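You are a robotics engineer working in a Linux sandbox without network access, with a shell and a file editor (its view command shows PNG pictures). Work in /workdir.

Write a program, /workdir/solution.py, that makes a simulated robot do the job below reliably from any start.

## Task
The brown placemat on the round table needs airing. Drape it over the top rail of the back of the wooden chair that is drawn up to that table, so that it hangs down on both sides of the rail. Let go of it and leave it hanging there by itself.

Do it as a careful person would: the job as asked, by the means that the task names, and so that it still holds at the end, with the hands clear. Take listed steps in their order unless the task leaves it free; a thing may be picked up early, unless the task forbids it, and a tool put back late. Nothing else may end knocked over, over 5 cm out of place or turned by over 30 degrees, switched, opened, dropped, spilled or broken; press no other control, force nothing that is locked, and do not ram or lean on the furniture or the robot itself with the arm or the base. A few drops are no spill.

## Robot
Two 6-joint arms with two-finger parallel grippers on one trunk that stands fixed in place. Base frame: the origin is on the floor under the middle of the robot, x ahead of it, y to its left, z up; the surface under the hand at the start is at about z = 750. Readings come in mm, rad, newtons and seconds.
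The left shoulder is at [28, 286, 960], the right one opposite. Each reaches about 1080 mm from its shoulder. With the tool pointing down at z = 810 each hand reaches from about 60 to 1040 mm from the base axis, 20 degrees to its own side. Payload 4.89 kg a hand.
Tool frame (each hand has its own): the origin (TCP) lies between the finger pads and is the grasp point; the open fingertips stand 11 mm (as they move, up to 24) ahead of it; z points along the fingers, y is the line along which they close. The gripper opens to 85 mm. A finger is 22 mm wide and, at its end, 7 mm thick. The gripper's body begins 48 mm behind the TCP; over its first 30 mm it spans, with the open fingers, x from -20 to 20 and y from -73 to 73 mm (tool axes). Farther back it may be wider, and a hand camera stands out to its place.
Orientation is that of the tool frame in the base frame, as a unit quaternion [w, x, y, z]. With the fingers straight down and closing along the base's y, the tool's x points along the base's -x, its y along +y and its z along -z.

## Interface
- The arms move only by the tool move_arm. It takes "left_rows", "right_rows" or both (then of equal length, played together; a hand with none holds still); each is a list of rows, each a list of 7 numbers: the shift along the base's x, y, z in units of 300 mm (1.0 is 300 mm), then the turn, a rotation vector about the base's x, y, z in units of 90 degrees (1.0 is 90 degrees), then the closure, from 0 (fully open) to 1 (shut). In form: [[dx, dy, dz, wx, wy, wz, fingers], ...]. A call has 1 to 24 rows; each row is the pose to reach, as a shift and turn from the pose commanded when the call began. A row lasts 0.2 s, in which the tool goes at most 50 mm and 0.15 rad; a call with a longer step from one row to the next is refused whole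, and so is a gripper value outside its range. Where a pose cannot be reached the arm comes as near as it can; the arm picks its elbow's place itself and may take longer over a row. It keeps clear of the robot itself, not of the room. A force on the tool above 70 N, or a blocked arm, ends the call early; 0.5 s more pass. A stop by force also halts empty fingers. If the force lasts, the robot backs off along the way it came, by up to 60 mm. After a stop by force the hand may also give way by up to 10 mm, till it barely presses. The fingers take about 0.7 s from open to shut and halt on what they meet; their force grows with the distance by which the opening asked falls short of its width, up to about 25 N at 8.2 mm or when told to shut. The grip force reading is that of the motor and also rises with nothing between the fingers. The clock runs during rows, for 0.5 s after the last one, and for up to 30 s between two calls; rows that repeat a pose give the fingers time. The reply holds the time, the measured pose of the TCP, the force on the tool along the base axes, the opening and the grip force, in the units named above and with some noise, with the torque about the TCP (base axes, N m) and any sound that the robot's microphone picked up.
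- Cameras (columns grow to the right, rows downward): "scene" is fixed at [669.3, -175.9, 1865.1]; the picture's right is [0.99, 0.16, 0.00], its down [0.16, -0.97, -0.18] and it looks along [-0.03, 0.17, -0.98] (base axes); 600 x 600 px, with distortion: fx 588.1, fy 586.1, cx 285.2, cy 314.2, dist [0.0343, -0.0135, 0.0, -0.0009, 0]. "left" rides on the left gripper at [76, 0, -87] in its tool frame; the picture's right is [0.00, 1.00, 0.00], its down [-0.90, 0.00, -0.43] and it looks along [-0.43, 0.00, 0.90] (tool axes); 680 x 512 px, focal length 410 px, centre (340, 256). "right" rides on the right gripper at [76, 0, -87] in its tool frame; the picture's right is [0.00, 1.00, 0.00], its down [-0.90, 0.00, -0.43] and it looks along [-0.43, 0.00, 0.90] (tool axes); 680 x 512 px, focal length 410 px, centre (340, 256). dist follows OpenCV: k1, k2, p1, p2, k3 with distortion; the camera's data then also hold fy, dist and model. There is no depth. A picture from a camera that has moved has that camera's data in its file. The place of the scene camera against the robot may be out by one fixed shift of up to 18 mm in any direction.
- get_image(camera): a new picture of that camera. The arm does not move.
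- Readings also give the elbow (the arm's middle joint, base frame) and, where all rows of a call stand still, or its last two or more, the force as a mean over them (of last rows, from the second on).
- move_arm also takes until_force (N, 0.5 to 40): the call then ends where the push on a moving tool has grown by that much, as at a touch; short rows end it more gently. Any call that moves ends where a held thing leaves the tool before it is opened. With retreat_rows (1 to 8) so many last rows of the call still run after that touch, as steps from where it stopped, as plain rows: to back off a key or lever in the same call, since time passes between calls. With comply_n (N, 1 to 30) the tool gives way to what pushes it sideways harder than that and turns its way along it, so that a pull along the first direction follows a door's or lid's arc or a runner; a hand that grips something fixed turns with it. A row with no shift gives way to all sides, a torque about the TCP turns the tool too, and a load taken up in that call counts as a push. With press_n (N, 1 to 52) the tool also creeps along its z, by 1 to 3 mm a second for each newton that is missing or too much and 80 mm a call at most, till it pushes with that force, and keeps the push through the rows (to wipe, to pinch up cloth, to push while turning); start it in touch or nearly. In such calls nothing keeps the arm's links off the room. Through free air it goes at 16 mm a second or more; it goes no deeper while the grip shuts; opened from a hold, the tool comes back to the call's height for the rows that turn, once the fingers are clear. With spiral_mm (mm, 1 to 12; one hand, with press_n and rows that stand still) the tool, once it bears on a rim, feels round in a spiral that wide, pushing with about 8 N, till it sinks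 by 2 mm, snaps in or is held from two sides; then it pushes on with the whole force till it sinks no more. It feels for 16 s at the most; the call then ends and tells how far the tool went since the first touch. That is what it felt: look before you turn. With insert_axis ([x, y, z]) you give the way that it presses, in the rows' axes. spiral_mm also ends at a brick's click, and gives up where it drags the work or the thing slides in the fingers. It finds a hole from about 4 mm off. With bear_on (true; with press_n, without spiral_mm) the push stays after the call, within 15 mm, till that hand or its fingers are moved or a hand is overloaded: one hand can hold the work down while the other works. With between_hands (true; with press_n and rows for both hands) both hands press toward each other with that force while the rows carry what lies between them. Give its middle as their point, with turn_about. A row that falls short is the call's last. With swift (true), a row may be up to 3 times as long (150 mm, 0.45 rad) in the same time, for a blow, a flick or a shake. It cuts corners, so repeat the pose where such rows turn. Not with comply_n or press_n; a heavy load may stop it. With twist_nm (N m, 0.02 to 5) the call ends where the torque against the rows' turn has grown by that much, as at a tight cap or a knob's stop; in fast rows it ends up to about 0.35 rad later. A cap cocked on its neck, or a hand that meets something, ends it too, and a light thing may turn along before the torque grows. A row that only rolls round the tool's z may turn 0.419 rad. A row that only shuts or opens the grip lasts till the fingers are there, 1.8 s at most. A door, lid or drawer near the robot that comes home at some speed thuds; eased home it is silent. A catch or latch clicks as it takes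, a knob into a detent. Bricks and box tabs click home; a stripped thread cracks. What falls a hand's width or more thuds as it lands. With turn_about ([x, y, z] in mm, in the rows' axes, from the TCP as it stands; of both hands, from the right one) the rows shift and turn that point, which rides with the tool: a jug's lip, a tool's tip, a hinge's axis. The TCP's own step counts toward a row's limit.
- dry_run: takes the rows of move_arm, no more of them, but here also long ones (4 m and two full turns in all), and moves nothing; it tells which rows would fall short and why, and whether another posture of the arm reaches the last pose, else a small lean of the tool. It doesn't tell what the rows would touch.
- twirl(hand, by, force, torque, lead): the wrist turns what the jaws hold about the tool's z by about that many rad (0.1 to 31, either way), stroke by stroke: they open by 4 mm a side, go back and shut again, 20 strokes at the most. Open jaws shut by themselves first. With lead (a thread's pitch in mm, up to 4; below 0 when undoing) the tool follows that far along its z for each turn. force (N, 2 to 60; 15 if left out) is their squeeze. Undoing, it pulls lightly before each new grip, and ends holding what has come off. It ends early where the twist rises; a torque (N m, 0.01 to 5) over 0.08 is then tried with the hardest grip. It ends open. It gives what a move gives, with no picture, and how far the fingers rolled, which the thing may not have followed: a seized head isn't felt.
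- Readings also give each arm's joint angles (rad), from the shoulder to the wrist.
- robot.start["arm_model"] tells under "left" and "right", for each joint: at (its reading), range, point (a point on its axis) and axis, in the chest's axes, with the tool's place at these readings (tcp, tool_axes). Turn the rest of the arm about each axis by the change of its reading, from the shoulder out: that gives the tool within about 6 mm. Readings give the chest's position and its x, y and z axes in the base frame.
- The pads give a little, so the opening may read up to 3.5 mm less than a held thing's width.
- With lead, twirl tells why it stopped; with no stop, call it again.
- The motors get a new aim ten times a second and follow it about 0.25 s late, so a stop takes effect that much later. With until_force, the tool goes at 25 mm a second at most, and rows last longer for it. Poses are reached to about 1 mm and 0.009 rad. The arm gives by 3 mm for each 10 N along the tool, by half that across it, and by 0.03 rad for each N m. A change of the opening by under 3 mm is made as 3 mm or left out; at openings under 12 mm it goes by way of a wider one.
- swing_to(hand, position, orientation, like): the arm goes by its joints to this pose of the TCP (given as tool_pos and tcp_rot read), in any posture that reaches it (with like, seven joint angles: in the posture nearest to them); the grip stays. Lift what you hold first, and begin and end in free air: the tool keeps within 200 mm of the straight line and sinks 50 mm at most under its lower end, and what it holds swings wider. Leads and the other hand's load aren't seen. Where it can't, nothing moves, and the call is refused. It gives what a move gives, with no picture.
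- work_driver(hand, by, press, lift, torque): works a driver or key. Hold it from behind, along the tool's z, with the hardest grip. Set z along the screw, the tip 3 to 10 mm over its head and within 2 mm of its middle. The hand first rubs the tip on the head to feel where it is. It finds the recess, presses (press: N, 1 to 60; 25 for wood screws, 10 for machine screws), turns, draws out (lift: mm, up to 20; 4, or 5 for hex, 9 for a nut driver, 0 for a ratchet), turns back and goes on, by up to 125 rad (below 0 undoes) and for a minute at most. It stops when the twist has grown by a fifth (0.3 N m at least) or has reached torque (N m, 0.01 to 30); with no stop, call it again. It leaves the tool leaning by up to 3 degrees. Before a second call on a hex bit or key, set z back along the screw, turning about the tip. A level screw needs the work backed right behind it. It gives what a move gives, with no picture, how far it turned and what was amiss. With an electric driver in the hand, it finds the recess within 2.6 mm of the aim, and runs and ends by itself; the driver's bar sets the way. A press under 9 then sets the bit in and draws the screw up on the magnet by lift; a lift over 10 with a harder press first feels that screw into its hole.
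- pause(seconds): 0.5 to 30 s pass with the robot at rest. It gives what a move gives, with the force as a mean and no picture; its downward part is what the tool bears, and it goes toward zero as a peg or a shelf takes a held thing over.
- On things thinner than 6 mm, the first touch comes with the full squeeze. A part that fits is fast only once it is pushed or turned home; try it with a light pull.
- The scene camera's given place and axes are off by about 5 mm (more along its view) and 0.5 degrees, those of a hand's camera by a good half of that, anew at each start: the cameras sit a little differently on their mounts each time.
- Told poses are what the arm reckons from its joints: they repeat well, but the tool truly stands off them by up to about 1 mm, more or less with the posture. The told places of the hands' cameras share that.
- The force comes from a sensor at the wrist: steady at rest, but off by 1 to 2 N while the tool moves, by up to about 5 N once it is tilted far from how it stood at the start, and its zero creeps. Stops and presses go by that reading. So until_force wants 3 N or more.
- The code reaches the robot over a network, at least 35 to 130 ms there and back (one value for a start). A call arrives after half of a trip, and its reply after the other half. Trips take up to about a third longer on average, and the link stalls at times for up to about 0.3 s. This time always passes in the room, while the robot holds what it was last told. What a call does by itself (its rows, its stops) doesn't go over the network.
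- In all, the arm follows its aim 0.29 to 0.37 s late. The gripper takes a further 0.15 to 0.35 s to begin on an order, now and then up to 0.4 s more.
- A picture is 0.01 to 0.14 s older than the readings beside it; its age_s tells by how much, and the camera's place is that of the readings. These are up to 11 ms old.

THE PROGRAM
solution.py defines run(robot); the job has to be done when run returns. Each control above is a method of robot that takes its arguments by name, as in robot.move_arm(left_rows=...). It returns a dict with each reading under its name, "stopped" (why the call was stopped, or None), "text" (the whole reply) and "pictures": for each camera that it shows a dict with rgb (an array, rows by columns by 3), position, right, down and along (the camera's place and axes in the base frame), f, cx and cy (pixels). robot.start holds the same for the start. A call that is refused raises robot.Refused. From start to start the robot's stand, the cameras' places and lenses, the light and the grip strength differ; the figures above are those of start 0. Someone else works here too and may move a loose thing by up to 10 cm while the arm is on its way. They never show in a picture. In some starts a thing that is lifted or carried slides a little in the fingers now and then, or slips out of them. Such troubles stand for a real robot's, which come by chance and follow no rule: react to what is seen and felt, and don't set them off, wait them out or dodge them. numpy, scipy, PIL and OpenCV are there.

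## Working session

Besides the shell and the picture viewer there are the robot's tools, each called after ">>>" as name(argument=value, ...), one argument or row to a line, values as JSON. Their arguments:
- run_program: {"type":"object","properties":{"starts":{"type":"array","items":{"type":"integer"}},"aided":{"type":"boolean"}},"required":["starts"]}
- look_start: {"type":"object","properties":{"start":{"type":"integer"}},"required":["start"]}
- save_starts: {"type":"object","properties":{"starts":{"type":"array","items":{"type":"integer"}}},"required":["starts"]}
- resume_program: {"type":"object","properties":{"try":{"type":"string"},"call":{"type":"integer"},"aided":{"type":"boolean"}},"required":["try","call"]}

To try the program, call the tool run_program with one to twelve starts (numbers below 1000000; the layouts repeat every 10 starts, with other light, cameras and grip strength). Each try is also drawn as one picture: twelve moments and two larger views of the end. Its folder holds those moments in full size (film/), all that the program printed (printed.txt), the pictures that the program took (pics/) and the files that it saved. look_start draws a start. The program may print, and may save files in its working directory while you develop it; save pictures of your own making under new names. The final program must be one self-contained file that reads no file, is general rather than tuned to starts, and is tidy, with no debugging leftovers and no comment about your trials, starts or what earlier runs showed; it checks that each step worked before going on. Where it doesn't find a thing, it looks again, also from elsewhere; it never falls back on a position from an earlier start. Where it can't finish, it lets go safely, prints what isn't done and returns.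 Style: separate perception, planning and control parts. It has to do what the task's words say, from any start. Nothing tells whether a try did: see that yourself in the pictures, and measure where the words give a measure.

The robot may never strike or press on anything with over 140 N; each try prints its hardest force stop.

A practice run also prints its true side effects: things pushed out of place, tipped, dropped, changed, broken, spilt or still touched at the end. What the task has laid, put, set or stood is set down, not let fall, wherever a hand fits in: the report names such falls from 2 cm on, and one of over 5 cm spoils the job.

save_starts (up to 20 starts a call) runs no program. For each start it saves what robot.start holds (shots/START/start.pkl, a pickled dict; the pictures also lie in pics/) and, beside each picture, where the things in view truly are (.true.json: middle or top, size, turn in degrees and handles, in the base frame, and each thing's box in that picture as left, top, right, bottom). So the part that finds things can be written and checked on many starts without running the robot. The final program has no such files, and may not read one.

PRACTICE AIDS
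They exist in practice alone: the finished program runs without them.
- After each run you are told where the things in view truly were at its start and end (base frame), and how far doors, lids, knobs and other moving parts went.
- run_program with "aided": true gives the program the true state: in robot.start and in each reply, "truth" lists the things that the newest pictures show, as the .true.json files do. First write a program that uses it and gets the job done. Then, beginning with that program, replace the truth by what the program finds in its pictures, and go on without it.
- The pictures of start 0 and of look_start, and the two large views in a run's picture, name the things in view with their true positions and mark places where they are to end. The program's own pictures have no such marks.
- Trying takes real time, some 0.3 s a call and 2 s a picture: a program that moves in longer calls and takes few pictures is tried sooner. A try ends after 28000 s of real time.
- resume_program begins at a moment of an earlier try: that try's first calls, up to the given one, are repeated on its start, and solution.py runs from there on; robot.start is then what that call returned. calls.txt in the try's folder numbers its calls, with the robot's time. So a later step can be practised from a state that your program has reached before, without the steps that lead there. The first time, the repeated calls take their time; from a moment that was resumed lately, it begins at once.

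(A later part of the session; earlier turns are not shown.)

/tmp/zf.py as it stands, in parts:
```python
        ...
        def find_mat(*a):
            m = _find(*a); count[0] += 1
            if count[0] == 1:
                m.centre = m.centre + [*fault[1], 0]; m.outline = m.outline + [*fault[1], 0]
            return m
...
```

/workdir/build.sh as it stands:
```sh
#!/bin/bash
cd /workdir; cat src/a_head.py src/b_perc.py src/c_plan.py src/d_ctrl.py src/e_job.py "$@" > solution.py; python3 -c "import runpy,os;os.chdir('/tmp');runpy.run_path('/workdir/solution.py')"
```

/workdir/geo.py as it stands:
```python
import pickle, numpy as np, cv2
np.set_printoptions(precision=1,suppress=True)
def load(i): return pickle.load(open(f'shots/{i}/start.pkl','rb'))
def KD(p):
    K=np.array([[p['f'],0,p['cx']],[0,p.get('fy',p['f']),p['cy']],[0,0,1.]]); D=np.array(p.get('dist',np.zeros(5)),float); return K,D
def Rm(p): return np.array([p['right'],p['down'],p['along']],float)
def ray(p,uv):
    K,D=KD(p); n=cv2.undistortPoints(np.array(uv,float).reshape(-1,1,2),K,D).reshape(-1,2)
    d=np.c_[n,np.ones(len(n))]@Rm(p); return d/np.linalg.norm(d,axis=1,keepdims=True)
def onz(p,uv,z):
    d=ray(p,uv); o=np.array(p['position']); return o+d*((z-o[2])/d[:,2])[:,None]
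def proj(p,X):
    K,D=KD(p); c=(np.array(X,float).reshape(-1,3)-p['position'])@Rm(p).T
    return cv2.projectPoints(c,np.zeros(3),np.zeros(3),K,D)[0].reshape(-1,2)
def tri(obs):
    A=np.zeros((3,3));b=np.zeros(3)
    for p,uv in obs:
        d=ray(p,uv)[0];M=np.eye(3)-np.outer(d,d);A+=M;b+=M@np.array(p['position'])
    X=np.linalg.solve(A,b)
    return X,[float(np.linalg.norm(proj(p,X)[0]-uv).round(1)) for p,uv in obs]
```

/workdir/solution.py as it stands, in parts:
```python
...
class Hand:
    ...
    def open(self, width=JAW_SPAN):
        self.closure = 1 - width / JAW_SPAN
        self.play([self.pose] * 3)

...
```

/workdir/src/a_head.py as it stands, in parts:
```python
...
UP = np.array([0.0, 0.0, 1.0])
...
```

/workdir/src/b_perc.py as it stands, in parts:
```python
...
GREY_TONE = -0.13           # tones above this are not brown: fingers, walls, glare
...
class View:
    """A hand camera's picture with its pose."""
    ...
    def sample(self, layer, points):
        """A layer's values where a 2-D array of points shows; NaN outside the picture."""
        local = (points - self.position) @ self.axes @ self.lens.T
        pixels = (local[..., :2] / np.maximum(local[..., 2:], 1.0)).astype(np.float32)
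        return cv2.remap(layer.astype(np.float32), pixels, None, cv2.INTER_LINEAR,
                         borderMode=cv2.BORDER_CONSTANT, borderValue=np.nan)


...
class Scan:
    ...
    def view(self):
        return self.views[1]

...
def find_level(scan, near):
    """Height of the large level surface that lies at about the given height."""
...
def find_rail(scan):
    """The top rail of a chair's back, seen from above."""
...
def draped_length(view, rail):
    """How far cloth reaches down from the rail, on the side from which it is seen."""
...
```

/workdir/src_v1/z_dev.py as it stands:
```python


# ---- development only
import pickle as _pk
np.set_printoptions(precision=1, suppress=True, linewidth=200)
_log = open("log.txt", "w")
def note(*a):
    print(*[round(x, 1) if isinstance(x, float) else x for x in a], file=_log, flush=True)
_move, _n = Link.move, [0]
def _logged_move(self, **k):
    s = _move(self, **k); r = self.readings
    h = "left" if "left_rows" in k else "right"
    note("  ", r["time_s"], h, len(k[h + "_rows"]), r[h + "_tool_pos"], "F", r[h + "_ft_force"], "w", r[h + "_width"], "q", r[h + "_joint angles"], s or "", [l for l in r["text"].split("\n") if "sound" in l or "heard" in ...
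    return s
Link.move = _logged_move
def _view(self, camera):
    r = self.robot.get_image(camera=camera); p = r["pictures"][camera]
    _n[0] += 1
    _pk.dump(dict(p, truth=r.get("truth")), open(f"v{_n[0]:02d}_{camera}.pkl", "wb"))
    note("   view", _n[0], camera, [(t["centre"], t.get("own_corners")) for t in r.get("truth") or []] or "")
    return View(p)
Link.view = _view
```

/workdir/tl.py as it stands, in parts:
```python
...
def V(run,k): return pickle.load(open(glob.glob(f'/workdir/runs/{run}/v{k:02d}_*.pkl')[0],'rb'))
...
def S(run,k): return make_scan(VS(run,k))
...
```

```bash
cd /workdir && ls runs/013_start10 runs/013_start10/film runs/009_start40; cat sheet.py tl.py
```

```text
runs/009_start40:
calls.txt
film
film.png
log.txt
pics
printed.txt
rail.pkl
solution.py
v01_left.pkl
v02_left.pkl
v03_left.pkl
v04_right.pkl
v05_right.pkl
v06_right.pkl
v07_left.pkl
v08_left.pkl
v09_left.pkl
v10_left.pkl
v11_left.pkl
v12_left.pkl
v13_left.pkl
v14_left.pkl
v15_left.pkl
v16_right.pkl
v17_left.pkl

runs/013_start10:
calls.txt
film
film.png
log.txt
pics
printed.txt
solution.py
v01_left.pkl
v02_left.pkl
v03_left.pkl
v04_right.pkl
v05_right.pkl
v06_right.pkl
v07_left.pkl
v08_right.pkl
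v09_right.pkl
v10_right.pkl
v11_right.pkl
v12_right.pkl
v13_right.pkl
v14_left.pkl
v15_left.pkl
v16_left.pkl
v17_left.pkl
v18_left.pkl
v19_left.pkl
v20_left.pkl
v21_left.pkl
v22_left.pkl
v23_left.pkl
v24_left.pkl
v25_left.pkl
v26_left.pkl
v27_right.pkl
v28_left.pkl

runs/013_start10/film:
00_0s.png
01_12s.png
02_27s.png
03_42s.png
04_54s.png
05_66s.png
06_75s.png
07_87s.png
08_102s.png
09_114s.png
10_129s.png
11_140s.png
import sys,glob,cv2,numpy as np,os
def sheet(files,out,cols=3,w=560):
    ims=[]
    for f in files:
        im=cv2.imread(f);h=int(w*512/680);s=min(w/im.shape[1],h/im.shape[0]);im=cv2.resize(im,None,fx=s,fy=s,interpolation=cv2.INTER_AREA)
        c=np.zeros((h,w,3),np.uint8);c[:im.shape[0],:im.shape[1]]=im[:h,:w]
        cv2.putText(c,'/'.join(f.split('/')[-3::2]) if 'runs' in f else os.path.basename(f),(4,16),0,.5,(0,255,255),1);ims.append(c)
    while len(ims)%cols:ims.append(ims[0]*0)
    cv2.imwrite(out,np.vstack([np.hstack(ims[i:i+cols]) for i in range(0,len(ims),cols)]),[cv2.IMWRITE_JPEG_QUALITY,88])
if __name__=='__main__':
    sheet(sys.argv[3:],'viz/s.jpg',int(sys.argv[1]),int(sys.argv[2]))
import pickle,glob,sys,time
exec(''.join(open(f'/workdir/src/{n}.py').read() for n in ('a_head','b_perc','c_plan','d_ctrl')))
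np.set_printoptions(precision=1,suppress=True,linewidth=200)
from st1 import col
from geo import proj
def V(run,k): return pickle.load(open(glob.glob(f'/workdir/runs/{run}/v{k:02d}_*.pkl')[0],'rb'))
def VS(run,k): return [View(V(run,j)) for j in (k-1,k,k+1)]
def S(run,k): return make_scan(VS(run,k))
def save(rows,s=.6,name='viz/a.jpg'): cv2.imwrite(name,cv2.resize(np.vstack([np.hstack(r) for r in rows]),None,fx=s,fy=s,interpolation=cv2.INTER_AREA))
def overlay(run,k,level=750):
    sc=S(run,k);lv=find_level(sc,level);m=find_mat(sc,lv);p=V(run,k);im=p['rgb'][...,::-1].copy()
    if m:
        cv2.polylines(im,[proj(p,m.outline).astype(np.int32)],True,(0,255,0),1);print(run,k,m.centre,round(m.length),round(m.width),m.whole,m.spread)
    return [im,col(sc.view.tone,-.55,-.1),col(sc.points[...,2],lv-50,lv+50)]
def events(run):
    """list of (function name, last view index, line)"""
    out=[];k=0
    for l in open(f'/workdir/runs/{run}/log.txt'):
        if l.startswith('   view'): k=int(l.split()[1])
        elif not l.startswith(' '): out.append((l.split()[0],k,l.strip()))
    return out
```

View /workdir/start0/pics/000_scene.png

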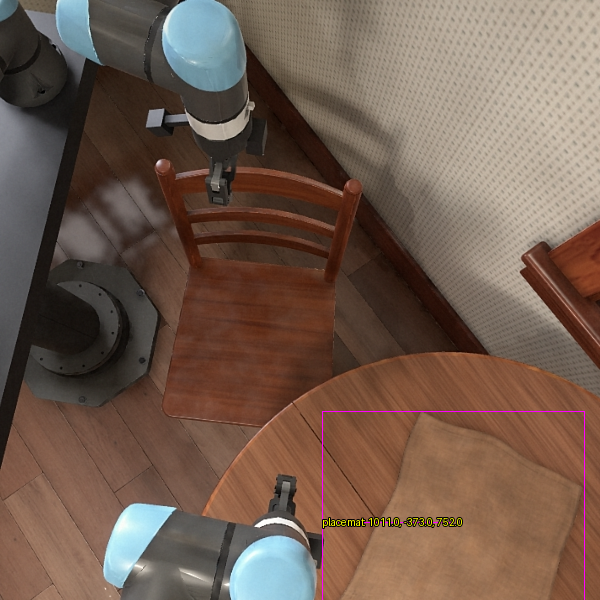

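```bash
cd /workdir && ./build.sh src/z_dev.py && grep -c -i fault solution.py; tail -5 solution.py
```

```text
0
        v = f(*a, **k); note(name, _show(v)); return v
    globals()[name] = g
for _name in "find_mat find_rail find_level lies_in_place rail_unmoved draped_length dangling_length plan_side_pinch plan_heap_pinch".split():
    if _name in globals():
        _wrap(_name)
```

>>> run_program(
  starts=[60,61,62,63,64,65,66,67,68,69,70,71],
)

```text
start 60: the program ran to its end; ended at 78 s after 40 calls; force stops 0; side effects: none; picture: runs/014_start60/film.png
truly, at the start (base frame, mm): placemat middle [1011.0, -374.0, 752.0], its own corners [[787.0, -558.0, 753.0], [1091.0, -645.0, 755.0], [1221.0, -202.0, 756.0], [919.0, -114.0, 752.0]], 100% lying open
truly, at the end (base frame, mm): placemat middle [547.0, 253.0, 746.0], its own corners [[398.0, 181.0, 602.0], [704.0, 212.0, 611.0], [685.0, 286.0, 662.0], [398.0, 289.0, 661.0]], 20% lying open
The placemat hangs over the chair's top rail.

start 61: the program ran to its end; ended at 76 s after 40 calls; force stops 0; side effects: none; picture: runs/014_start61/film.png
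truly, at the start (base frame, mm): placemat middle [1011.0, -444.0, 752.0], its own corners [[788.0, -629.0, 753.0], [1091.0, -715.0, 755.0], [1222.0, -272.0, 756.0], [919.0, -185.0, 752.0]], 100% lying open
truly, at the end (base frame, mm): placemat middle [552.0, 181.0, 749.0], its own corners [[409.0, 113.0, 620.0], [707.0, 137.0, 631.0], [696.0, 215.0, 647.0], [395.0, 216.0, 645.0]], 20% lying open
The placemat hangs over the chair's top rail.

start 62: the program ran to its end; ended at 80 s after 40 calls; force stops 0; side effects: none; picture: runs/014_start62/film.png
truly, at the start (base frame, mm): placemat middle [975.0, -409.0, 752.0], its own corners [[752.0, -594.0, 753.0], [1055.0, -680.0, 755.0], [1186.0, -237.0, 756.0], [883.0, -150.0, 752.0]], 100% lying open
truly, at the end (base frame, mm): placemat middle [517.0, 215.0, 748.0], its own corners [[379.0, 146.0, 604.0], [670.0, 187.0, 619.0], [660.0, 240.0, 659.0], [362.0, 237.0, 658.0]], 21% lying open
The placemat hangs over the chair's top rail.

start 63: the program ran to its end; ended at 79 s after 40 calls; force stops 0; side effects: none; picture: runs/014_start63/film.png
truly, at the start (base frame, mm): placemat middle [1011.0, -374.0, 752.0], its own corners [[787.0, -558.0, 753.0], [1091.0, -645.0, 755.0], [1221.0, -202.0, 756.0], [919.0, -114.0, 752.0]], 100% lying open
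truly, at the end (base frame, mm): placemat middle [546.0, 255.0, 749.0], its own corners [[392.0, 181.0, 630.0], [697.0, 214.0, 631.0], [692.0, 298.0, 645.0], [394.0, 285.0, 640.0]], 19% lying open
The placemat hangs over the chair's top rail.

start 64: the program ran to its end; ended at 79 s after 40 calls; force stops 0; side effects: none; picture: runs/014_start64/film.png
truly, at the start (base frame, mm): placemat middle [1011.0, -444.0, 752.0], its own corners [[788.0, -629.0, 753.0], [1091.0, -715.0, 755.0], [1222.0, -272.0, 756.0], [919.0, -185.0, 752.0]], 100% lying open
truly, at the end (base frame, mm): placemat middle [549.0, 185.0, 748.0], its own corners [[401.0, 115.0, 618.0], [707.0, 137.0, 629.0], [687.0, 190.0, 645.0], [396.0, 221.0, 651.0]], 20% lying open
The placemat hangs over the chair's top rail.

start 65: the program ran to its end; ended at 77 s after 40 calls; force stops 0; side effects: none; picture: runs/014_start65/film.png
truly, at the start (base frame, mm): placemat middle [975.0, -409.0, 752.0], its own corners [[752.0, -594.0, 753.0], [1055.0, -680.0, 755.0], [1186.0, -237.0, 756.0], [883.0, -150.0, 752.0]], 100% lying open
truly, at the end (base frame, mm): placemat middle [515.0, 216.0, 748.0], its own corners [[375.0, 148.0, 618.0], [670.0, 176.0, 628.0], [659.0, 236.0, 648.0], [357.0, 249.0, 649.0]], 21% lying open
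The placemat hangs over the chair's top rail.

start 66: the program ran to its end; ended at 78 s after 40 calls; force stops 0; side effects: none; picture: runs/014_start66/film.png
truly, at the start (base frame, mm): placemat middle [1011.0, -373.0, 752.0], its own corners [[788.0, -558.0, 753.0], [1091.0, -645.0, 755.0], [1222.0, -201.0, 756.0], [919.0, -114.0, 752.0]], 100% lying open
truly, at the end (base frame, mm): placemat middle [549.0, 249.0, 748.0], its own corners [[409.0, 178.0, 609.0], [699.0, 213.0, 613.0], [689.0, 306.0, 660.0], [395.0, 280.0, 657.0]], 21% lying open
The placemat hangs over the chair's top rail.

start 67: the program ran to its end; ended at 79 s after 40 calls; force stops 0; side effects: none; picture: runs/014_start67/film.png
truly, at the start (base frame, mm): placemat middle [1011.0, -444.0, 752.0], its own corners [[788.0, -629.0, 753.0], [1091.0, -715.0, 755.0], [1222.0, -272.0, 756.0], [919.0, -185.0, 752.0]], 100% lying open
truly, at the end (base frame, mm): placemat middle [553.0, 182.0, 748.0], its own corners [[410.0, 128.0, 606.0], [714.0, 130.0, 630.0], [681.0, 259.0, 652.0], [399.0, 198.0, 654.0]], 20% lying open
The placemat hangs over the chair's top rail.

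start 68: the program ran to its end; ended at 76 s after 40 calls; force stops 0; side effects: none; picture: runs/014_start68/film.png
truly, at the start (base frame, mm): placemat middle [975.0, -409.0, 752.0], its own corners [[752.0, -594.0, 753.0], [1055.0, -680.0, 755.0], [1186.0, -237.0, 756.0], [883.0, -150.0, 752.0]], 100% lying open
truly, at the end (base frame, mm): placemat middle [515.0, 216.0, 748.0], its own corners [[375.0, 145.0, 609.0], [671.0, 181.0, 624.0], [654.0, 238.0, 652.0], [359.0, 250.0, 655.0]], 21% lying open
The placemat hangs over the chair's top rail.

start 69: the program ran to its end; ended at 75 s after 40 calls; force stops 0; side effects: none; picture: runs/014_start69/film.png
truly, at the start (base frame, mm): placemat middle [1011.0, -374.0, 752.0], its own corners [[787.0, -558.0, 753.0], [1091.0, -645.0, 755.0], [1221.0, -202.0, 756.0], [919.0, -114.0, 752.0]], 100% lying open
truly, at the end (base frame, mm): placemat middle [550.0, 256.0, 749.0], its own corners [[396.0, 185.0, 634.0], [701.0, 211.0, 636.0], [703.0, 274.0, 641.0], [394.0, 284.0, 637.0]], 18% lying open
The placemat hangs over the chair's top rail.

start 70: the program ran to its end; ended at 79 s after 40 calls; force stops 0; side effects: none; picture: runs/014_start70/film.png
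truly, at the start (base frame, mm): placemat middle [1011.0, -374.0, 752.0], its own corners [[787.0, -558.0, 753.0], [1091.0, -645.0, 755.0], [1221.0, -202.0, 756.0], [919.0, -114.0, 752.0]], 100% lying open
truly, at the end (base frame, mm): placemat middle [545.0, 253.0, 748.0], its own corners [[395.0, 181.0, 616.0], [700.0, 214.0, 622.0], [689.0, 305.0, 655.0], [391.0, 279.0, 652.0]], 19% lying open
The placemat hangs over the chair's top rail.

start 71: the program ran to its end; ended at 77 s after 40 calls; force stops 0; side effects: none; picture: runs/014_start71/film.png
truly, at the start (base frame, mm): placemat middle [1011.0, -444.0, 752.0], its own corners [[788.0, -629.0, 753.0], [1091.0, -715.0, 755.0], [1222.0, -272.0, 756.0], [919.0, -185.0, 752.0]], 100% lying open
truly, at the end (base frame, mm): placemat middle [550.0, 184.0, 748.0], its own corners [[401.0, 115.0, 621.0], [707.0, 138.0, 633.0], [693.0, 230.0, 646.0], [396.0, 208.0, 643.0]], 19% lying open
The placemat hangs over the chair's top rail.
```

View /workdir/runs/014_start60/film.png

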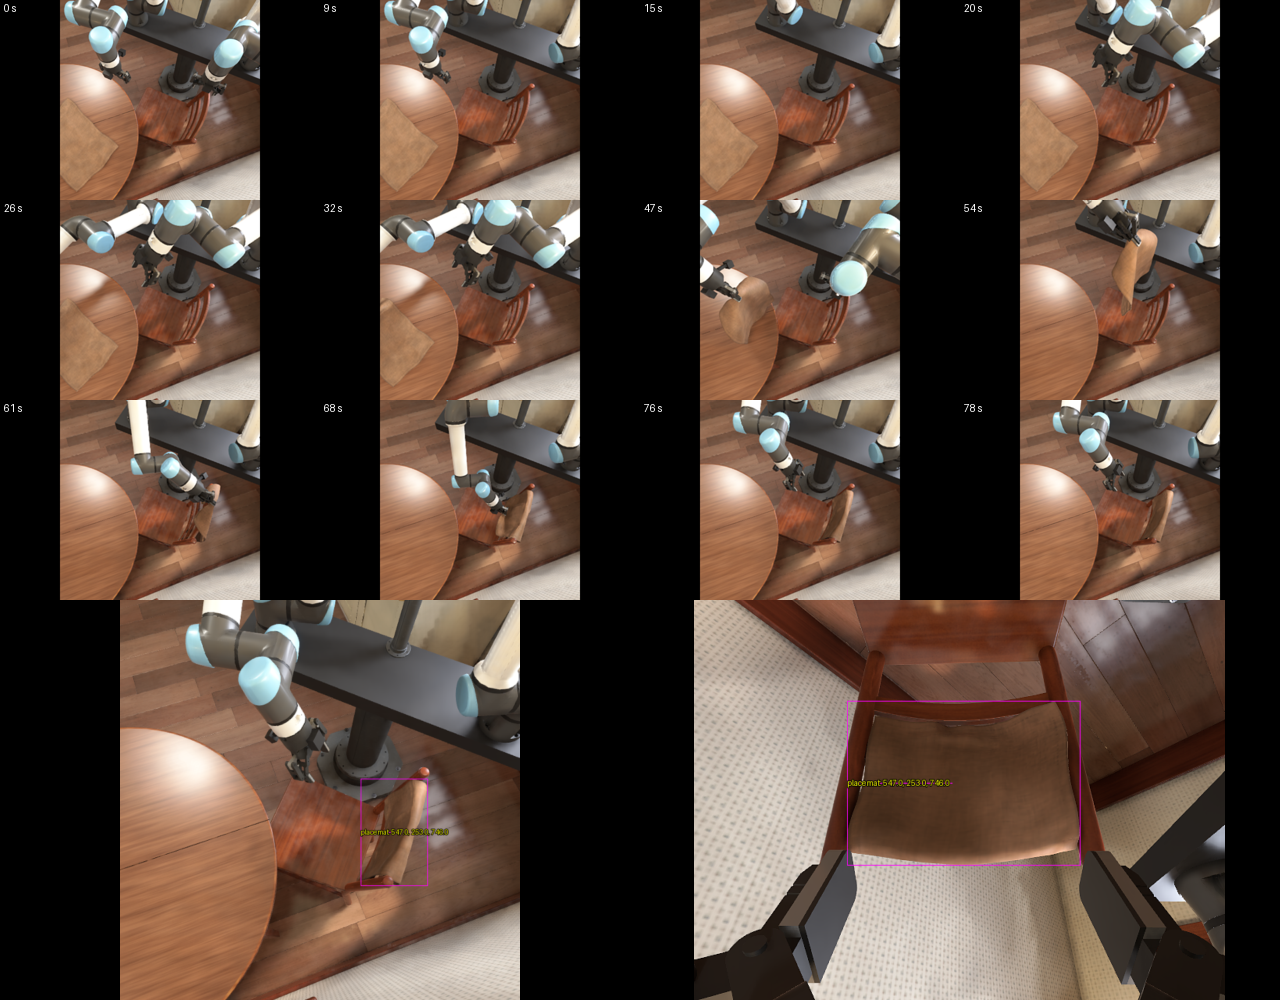

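```bash
cd /workdir && grep -h -E "^(rail_unmoved|lies_in_place|draped_length|find_mat|find_rail)" runs/014_*/log.txt | sort | cut -c1-130 | uniq -c | awk '{$1=$1};1' | head -80; cat runs/014_start60/log.txt | cut -c1-200; cat runs/014_start60/printed.txt
```

```text
2 draped_length 225.0
3 draped_length 228.0
3 draped_length 231.0
2 draped_length 234.0
1 draped_length 243.9
1 draped_length 246.0
1 draped_length 252.0
1 draped_length 255.0
2 draped_length 258.0
1 draped_length 261.0
1 draped_length 264.9
1 draped_length 267.0
1 draped_length 270.9
2 draped_length 273.0
1 draped_length 279.0
1 draped_length 288.0
1 find_mat [ 976.1 -416.7 753.6] 462x321 along [31.6 94.9 0. ] whole True spread True
1 find_mat [ 977.3 -408.4 751.2] 464x322 along [31.2 95. 0. ] whole True spread True
1 find_mat [ 982. -410.5 745.2] 466x325 along [31.2 95. 0. ] whole True spread True
1 find_mat [1008. -446.7 752.5] 463x322 along [30.8 95.1 0. ] whole True spread True
1 find_mat [1010. -445.8 758.9] 463x323 along [31. 95.1 0. ] whole True spread True
1 find_mat [1010.4 -445.5 755.7] 463x323 along [30.9 95.1 0. ] whole True spread True
1 find_mat [1013.1 -443.3 755.1] 463x323 along [31.9 94.8 0. ] whole True spread True
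1 find_mat [1016.2 -376. 744.5] 466x325 along [29.2 95.7 0. ] whole True spread True
1 find_mat [1016.4 -379.4 746.6] 468x326 along [29.5 95.6 0. ] whole True spread True
1 find_mat [1017.4 -370.7 746.7] 467x327 along [30.8 95.1 0. ] whole True spread True
1 find_mat [1017.5 -372. 739.9] 467x325 along [30.7 95.2 0. ] whole True spread True
1 find_mat [1017.6 -380.2 752.9] 461x322 along [30.6 95.2 0. ] whole True spread True
1 find_rail [512.2 231.3 848. ] behind [-5.3 99.9 0. ] len 362 bow 30 post 876 seat [515. -34.7 448.2]
1 find_rail [512.2 233.3 850.8] behind [-4.1 99.9 -0. ] len 369 bow 38 post 876 seat [514. -38.3 445.5]
1 find_rail [515.3 229.8 852.1] behind [-6.5 99.8 -0. ] len 368 bow 30 post 880 seat [525.7 -37.3 449.6]
1 find_rail [515.5 226.9 847.4] behind [-4.5 99.9 0. ] len 362 bow 29 post 876 seat [519.9 -38.9 448.5]
1 find_rail [516.2 227.8 850.1] behind [-4.3 99.9 0. ] len 364 bow 30 post 873 seat [517. -41.3 442.9]
1 find_rail [517.1 228.8 852.4] behind [-5. 99.9 0. ] len 360 bow 32 post 886 seat [528.6 -36.2 450. ]
1 find_rail [541.7 264.4 844.2] behind [-5.9 99.8 -0. ] len 354 bow 31 post 871 seat [551.2 -0.6 445.5]
1 find_rail [543.7 191. 853.6] behind [-5.7 99.8 0. ] len 358 bow 29 post 883 seat [554.3 -78.2 453. ]
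1 find_rail [543.8 265.6 846.9] behind [-4.4 99.9 0. ] len 360 bow 29 post 875 seat [555.7 0. 445.6]
1 find_rail [545.5 265.7 850.4] behind [-5.1 99.9 0. ] len 357 bow 28 post 877 seat [558.4 3. 449. ]
1 find_rail [545.5 266. 850.2] behind [-4.7 99.9 0. ] len 358 bow 30 post 881 seat [553.1 1.9 452.2]
1 find_rail [546.5 196.1 844.7] behind [-4.8 99.9 0. ] len 364 bow 30 post 872 seat [551.2 -70.9 436.8]
1 find_rail [546.6 263.7 844.9] behind [-4.8 99.9 0. ] len 360 bow 27 post 877 seat [550.9 -0.2 444.8]
1 find_rail [546.7 193.5 855.6] behind [-5.5 99.8 0. ] len 362 bow 35 post 883 seat [553.5 -81.9 456. ]
1 find_rail [547.1 194.5 847.4] behind [-5.4 99.9 0. ] len 364 bow 26 post 876 seat [551.5 -69.6 445.7]
1 find_rail [547.4 265. 848.1] behind [-4.8 99.9 0. ] len 364 bow 29 post 876 seat [556.4 2.5 446.8]
1 find_rail [547.5 197.7 852.6] behind [-4.9 99.9 0. ] len 360 bow 33 post 881 seat [555.5 -76.8 451.7]
1 find_rail [547.6 196.3 849.9] behind [-5.4 99.9 0. ] len 365 bow 25 post 875 seat [551.1 -77.3 445.6]
1 find_rail [548.4 196.4 843.8] behind [-4.1 99.9 0. ] len 366 bow 30 post 870 seat [549.6 -77.1 440. ]
1 find_rail [549.3 264.2 856.6] behind [-4.8 99.9 0. ] len 361 bow 32 post 890 seat [563.7 -3.3 455.1]
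1 find_rail [549.7 197.6 848.4] behind [-5.1 99.9 0. ] len 361 bow 35 post 878 seat [556.3 -70. 445.3]
1 find_rail [550.3 262.6 847.9] behind [ -1.7 100. -0. ] len 369 bow 33 post 879 seat [563. -3.9 447.4]
1 find_rail [551.2 262.1 847.7] behind [ -2.3 100. -0. ] len 368 bow 30 post 880 seat [559.4 -4.8 446. ]
1 find_rail [551.6 265.6 854.8] behind [-5.2 99.9 0. ] len 367 bow 34 post 888 seat [562.9 -3.3 453.3]
12 lies_in_place True
12 rail_unmoved True
   1.9 left 6 [562.0, 143.5, 1210.4] F [0.2, 0.2, -0.2] w 85.2 q [0.227, 0.468, 0.0, 0.759, 0.798, 1.478, 0.204]  
   view 1 left 
   3.4 left 4 [561.9, 210.9, 1209.8] F [0.2, -0.8, 0.5] w 85.2 q [0.119, 0.396, 0.0, 0.867, 0.815, 1.513, 0.112]  
   view 2 left 
   4.9 left 4 [561.9, 275.0, 1210.0] F [0.2, -0.3, -0.3] w 85.2 q [0.017, 0.346, 0.0, 0.935, 0.831, 1.562, 0.012]  
   view 3 left 
find_rail [550.3 262.6 847.9] behind [ -1.7 100.   -0. ] len 369 bow 33 post 879 seat [563.   -3.9 447.4]
   9.1 left 12 [433.4, 508.0, 1277.6] F [-0.1, -0.3, -0.7] w 85.2 q [-0.712, -0.265, 0.0, 1.443, 1.134, 1.391, -1.847]  
   11.5 right 9 [732.8, -315.2, 1279.7] F [0.5, -0.1, 0.3] w 85.2 q [-0.047, 0.367, 0.0, 0.841, 1.419, 1.562, -0.049]  
   view 4 right 
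   13.2 right 5 [733.2, -420.1, 1279.6] F [-0.4, 0.6, 0.7] w 85.2 q [-0.218, 0.344, 0.0, 0.873, 1.417, 1.522, -0.208]  
   view 5 right 
   14.9 right 5 [733.3, -526.6, 1279.9] F [-0.7, 0.8, 0.4] w 85.2 q [-0.38, 0.374, 0.0, 0.826, 1.391, 1.499, -0.379]  
   view 6 right 
find_level 746.7
find_mat [1017.4 -370.7  746.7] 467x327 along [30.8 95.1  0. ] whole True spread True
plan_side_pinch [ 956.5 -559.   746.7] z [   0.   -0. -100.] y [30.8 95.1  0. ]
   20.3 left 17 [647.9, -72.2, 1211.3] F [-0.9, -0.1, -0.3] w 85.2 q [0.49, 0.365, 0.0, 1.171, 2.059, 1.475, -0.162]  
   23.9 right 15 [956.3, -558.5, 791.2] F [-1.0, -0.3, 0.4] w 72.4 q [-0.302, 1.286, 0.0, 0.401, 1.688, 1.569, 0.014]  
   25.9 right 4 [956.7, -558.9, 767.6] F [-0.8, 0.4, 1.8] w 72.4 q [-0.302, 1.304, 0.0, 0.426, 1.731, 1.567, 0.014] stopped in row 3 (right hand): the force on the tool changed by as much as was asked
   view 7 left 
lies_in_place True
   32.4 right 5 [957.5, -558.2, 776.0] F [1.0, 1.6, 7.7] w 4.4 q [-0.304, 1.295, 0.0, 0.426, 1.728, 1.564, 0.009]  
   36.4 left 17 [433.1, 508.1, 1277.3] F [-0.2, -0.1, -0.3] w 85.2 q [-0.71, -0.262, 0.0, 1.44, 1.129, 1.393, -1.841]  
   40.9 right 19 [789.4, -198.3, 1166.6] F [0.6, -0.6, -0.4] w 3.6 q [-0.019, 0.616, 0.0, 0.745, 1.344, 1.14, -0.037]  
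   44.0 left 12 [582.1, 278.4, 1207.5] F [0.1, 0.2, 0.5] w 85.2 q [0.009, 0.393, 0.0, 0.876, 0.824, 1.56, 0.017]  
   view 8 left 
   45.5 left 4 [582.7, 213.5, 1208.2] F [0.6, 0.3, 0.1] w 85.2 q [0.112, 0.449, 0.0, 0.794, 0.801, 1.515, 0.119]  
   view 9 left 
   47.0 left 4 [584.8, 146.5, 1207.7] F [0.6, -0.2, 0.2] w 85.2 q [0.211, 0.532, 0.0, 0.668, 0.764, 1.473, 0.209]  
   view 10 left 
find_rail [551.2 262.1 847.7] behind [ -2.3 100.   -0. ] len 368 bow 30 post 880 seat [559.4  -4.8 446. ]
   51.0 left 12 [432.2, 507.1, 1277.4] F [-0.2, 0.0, -0.3] w 85.2 q [-0.712, -0.267, 0.0, 1.445, 1.133, 1.391, -1.838]  
   view 11 left 
   54.3 right 13 [556.6, 15.2, 1355.2] F [0.8, -1.0, -1.7] w 3.6 q [0.246, 0.197, 0.0, 1.04, 1.449, 0.812, 0.304]  
   view 12 left 
rail_unmoved True
   57.9 right 14 [550.4, 304.6, 1345.6] F [1.6, -1.3, -2.8] w 3.6 q [0.593, 0.611, 0.0, 0.866, 2.454, 0.656, 1.079]  
   61.3 right 14 [551.5, 241.8, 1031.0] F [0.5, -0.3, -1.9] w 3.6 q [0.553, 0.614, 0.0, 1.48, 2.721, 0.785, 0.801]  
   64.7 right 14 [554.9, 100.0, 781.8] F [0.0, -0.5, 0.7] w 3.6 q [0.414, 0.766, 0.0, 1.803, 2.883, 0.935, 0.485]  
   68.4 right 4 [554.2, 154.0, 726.3] F [0.4, -0.8, 0.2] w 3.6 q [0.513, 0.913, 0.0, 1.646, 2.876, 1.038, 0.583]  
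   70.3 right 3 [554.3, 153.9, 726.3] F [0.0, -1.0, 0.2] w 42.4 q [0.513, 0.913, 0.0, 1.646, 2.876, 1.038, 0.583]  
   72.1 right 6 [555.7, 78.2, 877.4] F [0.4, 0.0, 0.0] w 42.4 q [0.403, 0.548, 0.0, 1.791, 2.595, 1.007, 0.461]  
   75.7 right 15 [558.2, -29.2, 1023.0] F [0.2, -0.2, 0.2] w 85.2 q [0.279, 0.229, 0.0, 1.728, 2.084, 1.127, -1.283]  
   77.8 left 7 [503.6, 472.1, 1108.1] F [-0.3, 0.0, 0.3] w 85.2 q [-0.52, -0.161, 0.0, 1.803, 1.592, 1.4, -1.874]  
   view 13 right 
draped_length 225.0
   view 14 left 
draped_length 258.0
The placemat hangs over the chair's top rail.
```

```bash
cd /workdir && cat > t_m.py <<'EOF'
from tl import *
import re
def corr(earlier,later,rail,shift=np.zeros(3)):
    along, above = np.meshgrid(np.linspace(-0.6, 0.6, 120) * rail.length, np.arange(-150, 50, 3))
    points = rail.points(along, 0 * along, above)
    first=earlier.sample(earlier.tone,points); second=later.sample(later.tone,points+shift)
    both = np.isfinite(first) & np.isfinite(second)
    return np.corrcoef(first[both], second[both])[0, 1]
def place(view,mat,margin=22.,shift=np.zeros(3)):
    points = mat.outline[::4]
    tangents = np.roll(points, -3, axis=0) - np.roll(points, 3, axis=0)
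    normals = np.cross(tangents, UP)
    normals *= np.sign(np.sum(normals * (points - mat.centre)))
    normals *= margin / np.maximum(np.linalg.norm(normals, axis=1, keepdims=True), 1e-6)
    inside, outside = view.sample(view.tone, np.array([points - normals, points + normals])+shift)
    visible = (inside < GREY_TONE) & (outside < GREY_TONE)
    return round(visible.mean(),2), round((inside - outside > 0.04)[visible].mean(),2)
for run in sorted(d.split('/')[-1] for d in glob.glob('/workdir/runs/014_*')):
    rail=find_rail(S(run,9)); a,b=View(V(run,11)),View(V(run,12))
    sc=S(run,5); m=find_mat(sc,find_level(sc,750)); w=View(V(run,7))
    print(run,'corr %.3f'%corr(a,b,rail),'shifted',[round(corr(a,b,rail,np.array(s,float)),2) for s in ((20,0,0),(0,20,0),(0,40,0),(40,0,0))],
      'place',place(w,m),[place(w,m,shift=s)[1] for s in (35*m.along,-35*m.along,35*np.cross(UP,m.along))],'bare rail',draped_length(b,rail))
EOF
python3 t_m.py 2>&1 | sed 's/np.float64//g'
```

```text
014_start60 corr 0.967 shifted [(0.44), (0.44), (0.31), (0.08)] place ((0.97), (0.98)) [(0.58), (0.74), (0.34)] bare rail 15.0
014_start61 corr 0.973 shifted [(0.49), (0.53), (0.41), (0.14)] place ((0.92), (0.98)) [(0.61), (0.61), (0.6)] bare rail 15.0
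014_start62 corr 0.971 shifted [(0.48), (0.52), (0.35), (0.22)] place ((0.92), (1.0)) [(0.61), (0.7), (0.34)] bare rail 15.0
014_start63 corr 0.973 shifted [(0.42), (0.5), (0.35), (0.04)] place ((0.93), (0.98)) [(0.63), (0.63), (0.5)] bare rail 15.0
014_start64 corr 0.956 shifted [(0.41), (0.53), (0.41), (0.04)] place ((0.92), (0.98)) [(0.66), (0.64), (0.35)] bare rail 15.0
014_start65 corr 0.959 shifted [(0.46), (0.49), (0.35), (0.14)] place ((0.93), (0.98)) [(0.6), (0.67), (0.36)] bare rail 15.0
014_start66 corr 0.979 shifted [(0.44), (0.55), (0.46), (0.11)] place ((0.96), (0.98)) [(0.6), (0.69), (0.36)] bare rail 15.0
014_start67 corr 0.967 shifted [(0.4), (0.57), (0.43), (0.08)] place ((0.91), (0.99)) [(0.62), (0.64), (0.36)] bare rail 15.0
014_start68 corr 0.903 shifted [(0.4), (0.39), (0.3), (0.1)] place ((0.94), (0.99)) [(0.69), (0.64), (0.51)] bare rail 15.0
014_start69 corr 0.978 shifted [(0.43), (0.54), (0.44), (0.15)] place ((0.95), (0.97)) [(0.61), (0.77), (0.29)] bare rail 15.0
014_start70 corr 0.942 shifted [(0.42), (0.42), (0.27), (0.06)] place ((0.93), (0.98)) [(0.61), (0.63), (0.35)] bare rail 15.0
014_start71 corr 0.947 shifted [(0.41), (0.48), (0.33), (0.08)] place ((0.95), (0.97)) [(0.61), (0.61), (0.79)] bare rail 15.0
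```

```bash
cd /workdir && cp -r src src_v2 && ./build.sh && awk 'length>100{print FILENAME":"FNR": "length}' src/[a-e]_*.py | wc -l; awk 'length>104{print FILENAME":"FNR": "$0}' src/[a-e]_*.py; python3 -m pyflakes solution.py 2>&1 | head; python3 - <<'EOF'
import ast,re
src=open('/workdir/solution.py').read()
t=ast.parse(src)
names=[n.name for n in ast.walk(t) if isinstance(n,(ast.FunctionDef,ast.ClassDef))]+[x.id for n in t.body if isinstance(n,ast.Assign) for tt in n.targets for x in ast.walk(tt) if isinstance(x,ast.Name)]
print('used once:',[n for n in names if len(re.findall(r'\b'+n+r'\b',src))<2])
print('no doc:',[n.name for n in ast.walk(t) if isinstance(n,(ast.FunctionDef,ast.ClassDef)) and not ast.get_docstring(n)])
EOF
```

```text
16
src/b_perc.py:111:     pair = [evenly_lit(view.rgb), cv2.warpPerspective(evenly_lit(other.rgb), to_view, view.tone.shape[::-1])]
src/b_perc.py:157:             if inner[rows, columns].mean() > 0.55 and sharpness > 0.008 and sharpness * area ** 0.2 > best_score:
src/b_perc.py:233:     if ridge.sum() < 0.4 * between_posts.sum() or np.std(n[ridge] - np.polyval(curve, s[ridge] - centre)) > 14:
src/c_plan.py:56:         return (angles is not None and angles[1] > -0.55 and angles[3] > 0.15 and np.sin(angles[5]) > 0.3
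src/c_plan.py:79:     edges = sorted([mat.edge(mat.along), mat.edge(-mat.along)], key=lambda edge: np.linalg.norm(edge - arm.base))
src/c_plan.py:88:         return (gaps > WRIST_ROOM).all() and (np.linalg.norm(obstacles - pinch.point[:2], axis=1) > HAND_ROOM).all()
src/c_plan.py:161:         lower=[pose([around_rail(0) + (distance - 25) * rail.behind + 10 * UP for distance in beyond], 55)]
src/d_ctrl.py:71:                 poses.append(knots[k].toward(knots[k + 1], (mark - marks[k]) / (marks[k + 1] - marks[k])))
src/e_job.py:89:         return all(draped_length(hand.view(), rail) > LEAST_DRAPE for hand in (self.worker, self.watcher))
src/e_job.py:95:         found_again = self.reached_for is not None and np.linalg.norm(mat.centre - self.reached_for) < 15
src/e_job.py:163:                 self.carry([plan_drape(arm, LONGEST_HANG, flare, self.rail, self.table_level).ready], speed=180)
python3.13: No module named pyflakes
used once: ['run']
no doc: ['unit', 'flat', 'turn', 'turn_between', 'Pose', 'Mat', 'Rail', 'disc', 'outlines', 'filled', 'Job', 'run', 'shifted', 'toward', '__init__', 'view', 'whole', 'along', '__init__', 'has_room', 'pose', 'around_rail', 'over_rail', '__init__', 'move', 'pause', 'view', '__init__', 'pose', 'holds', 'open', 'view', '__init__', 'look_for_rail', 'look_on_table', 'lies_open', 'measure_hang', 'is_draped', 'take_hold', 'carry', 'let_go', 'draw_closer', 'lift', 'drape', 'do']
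```

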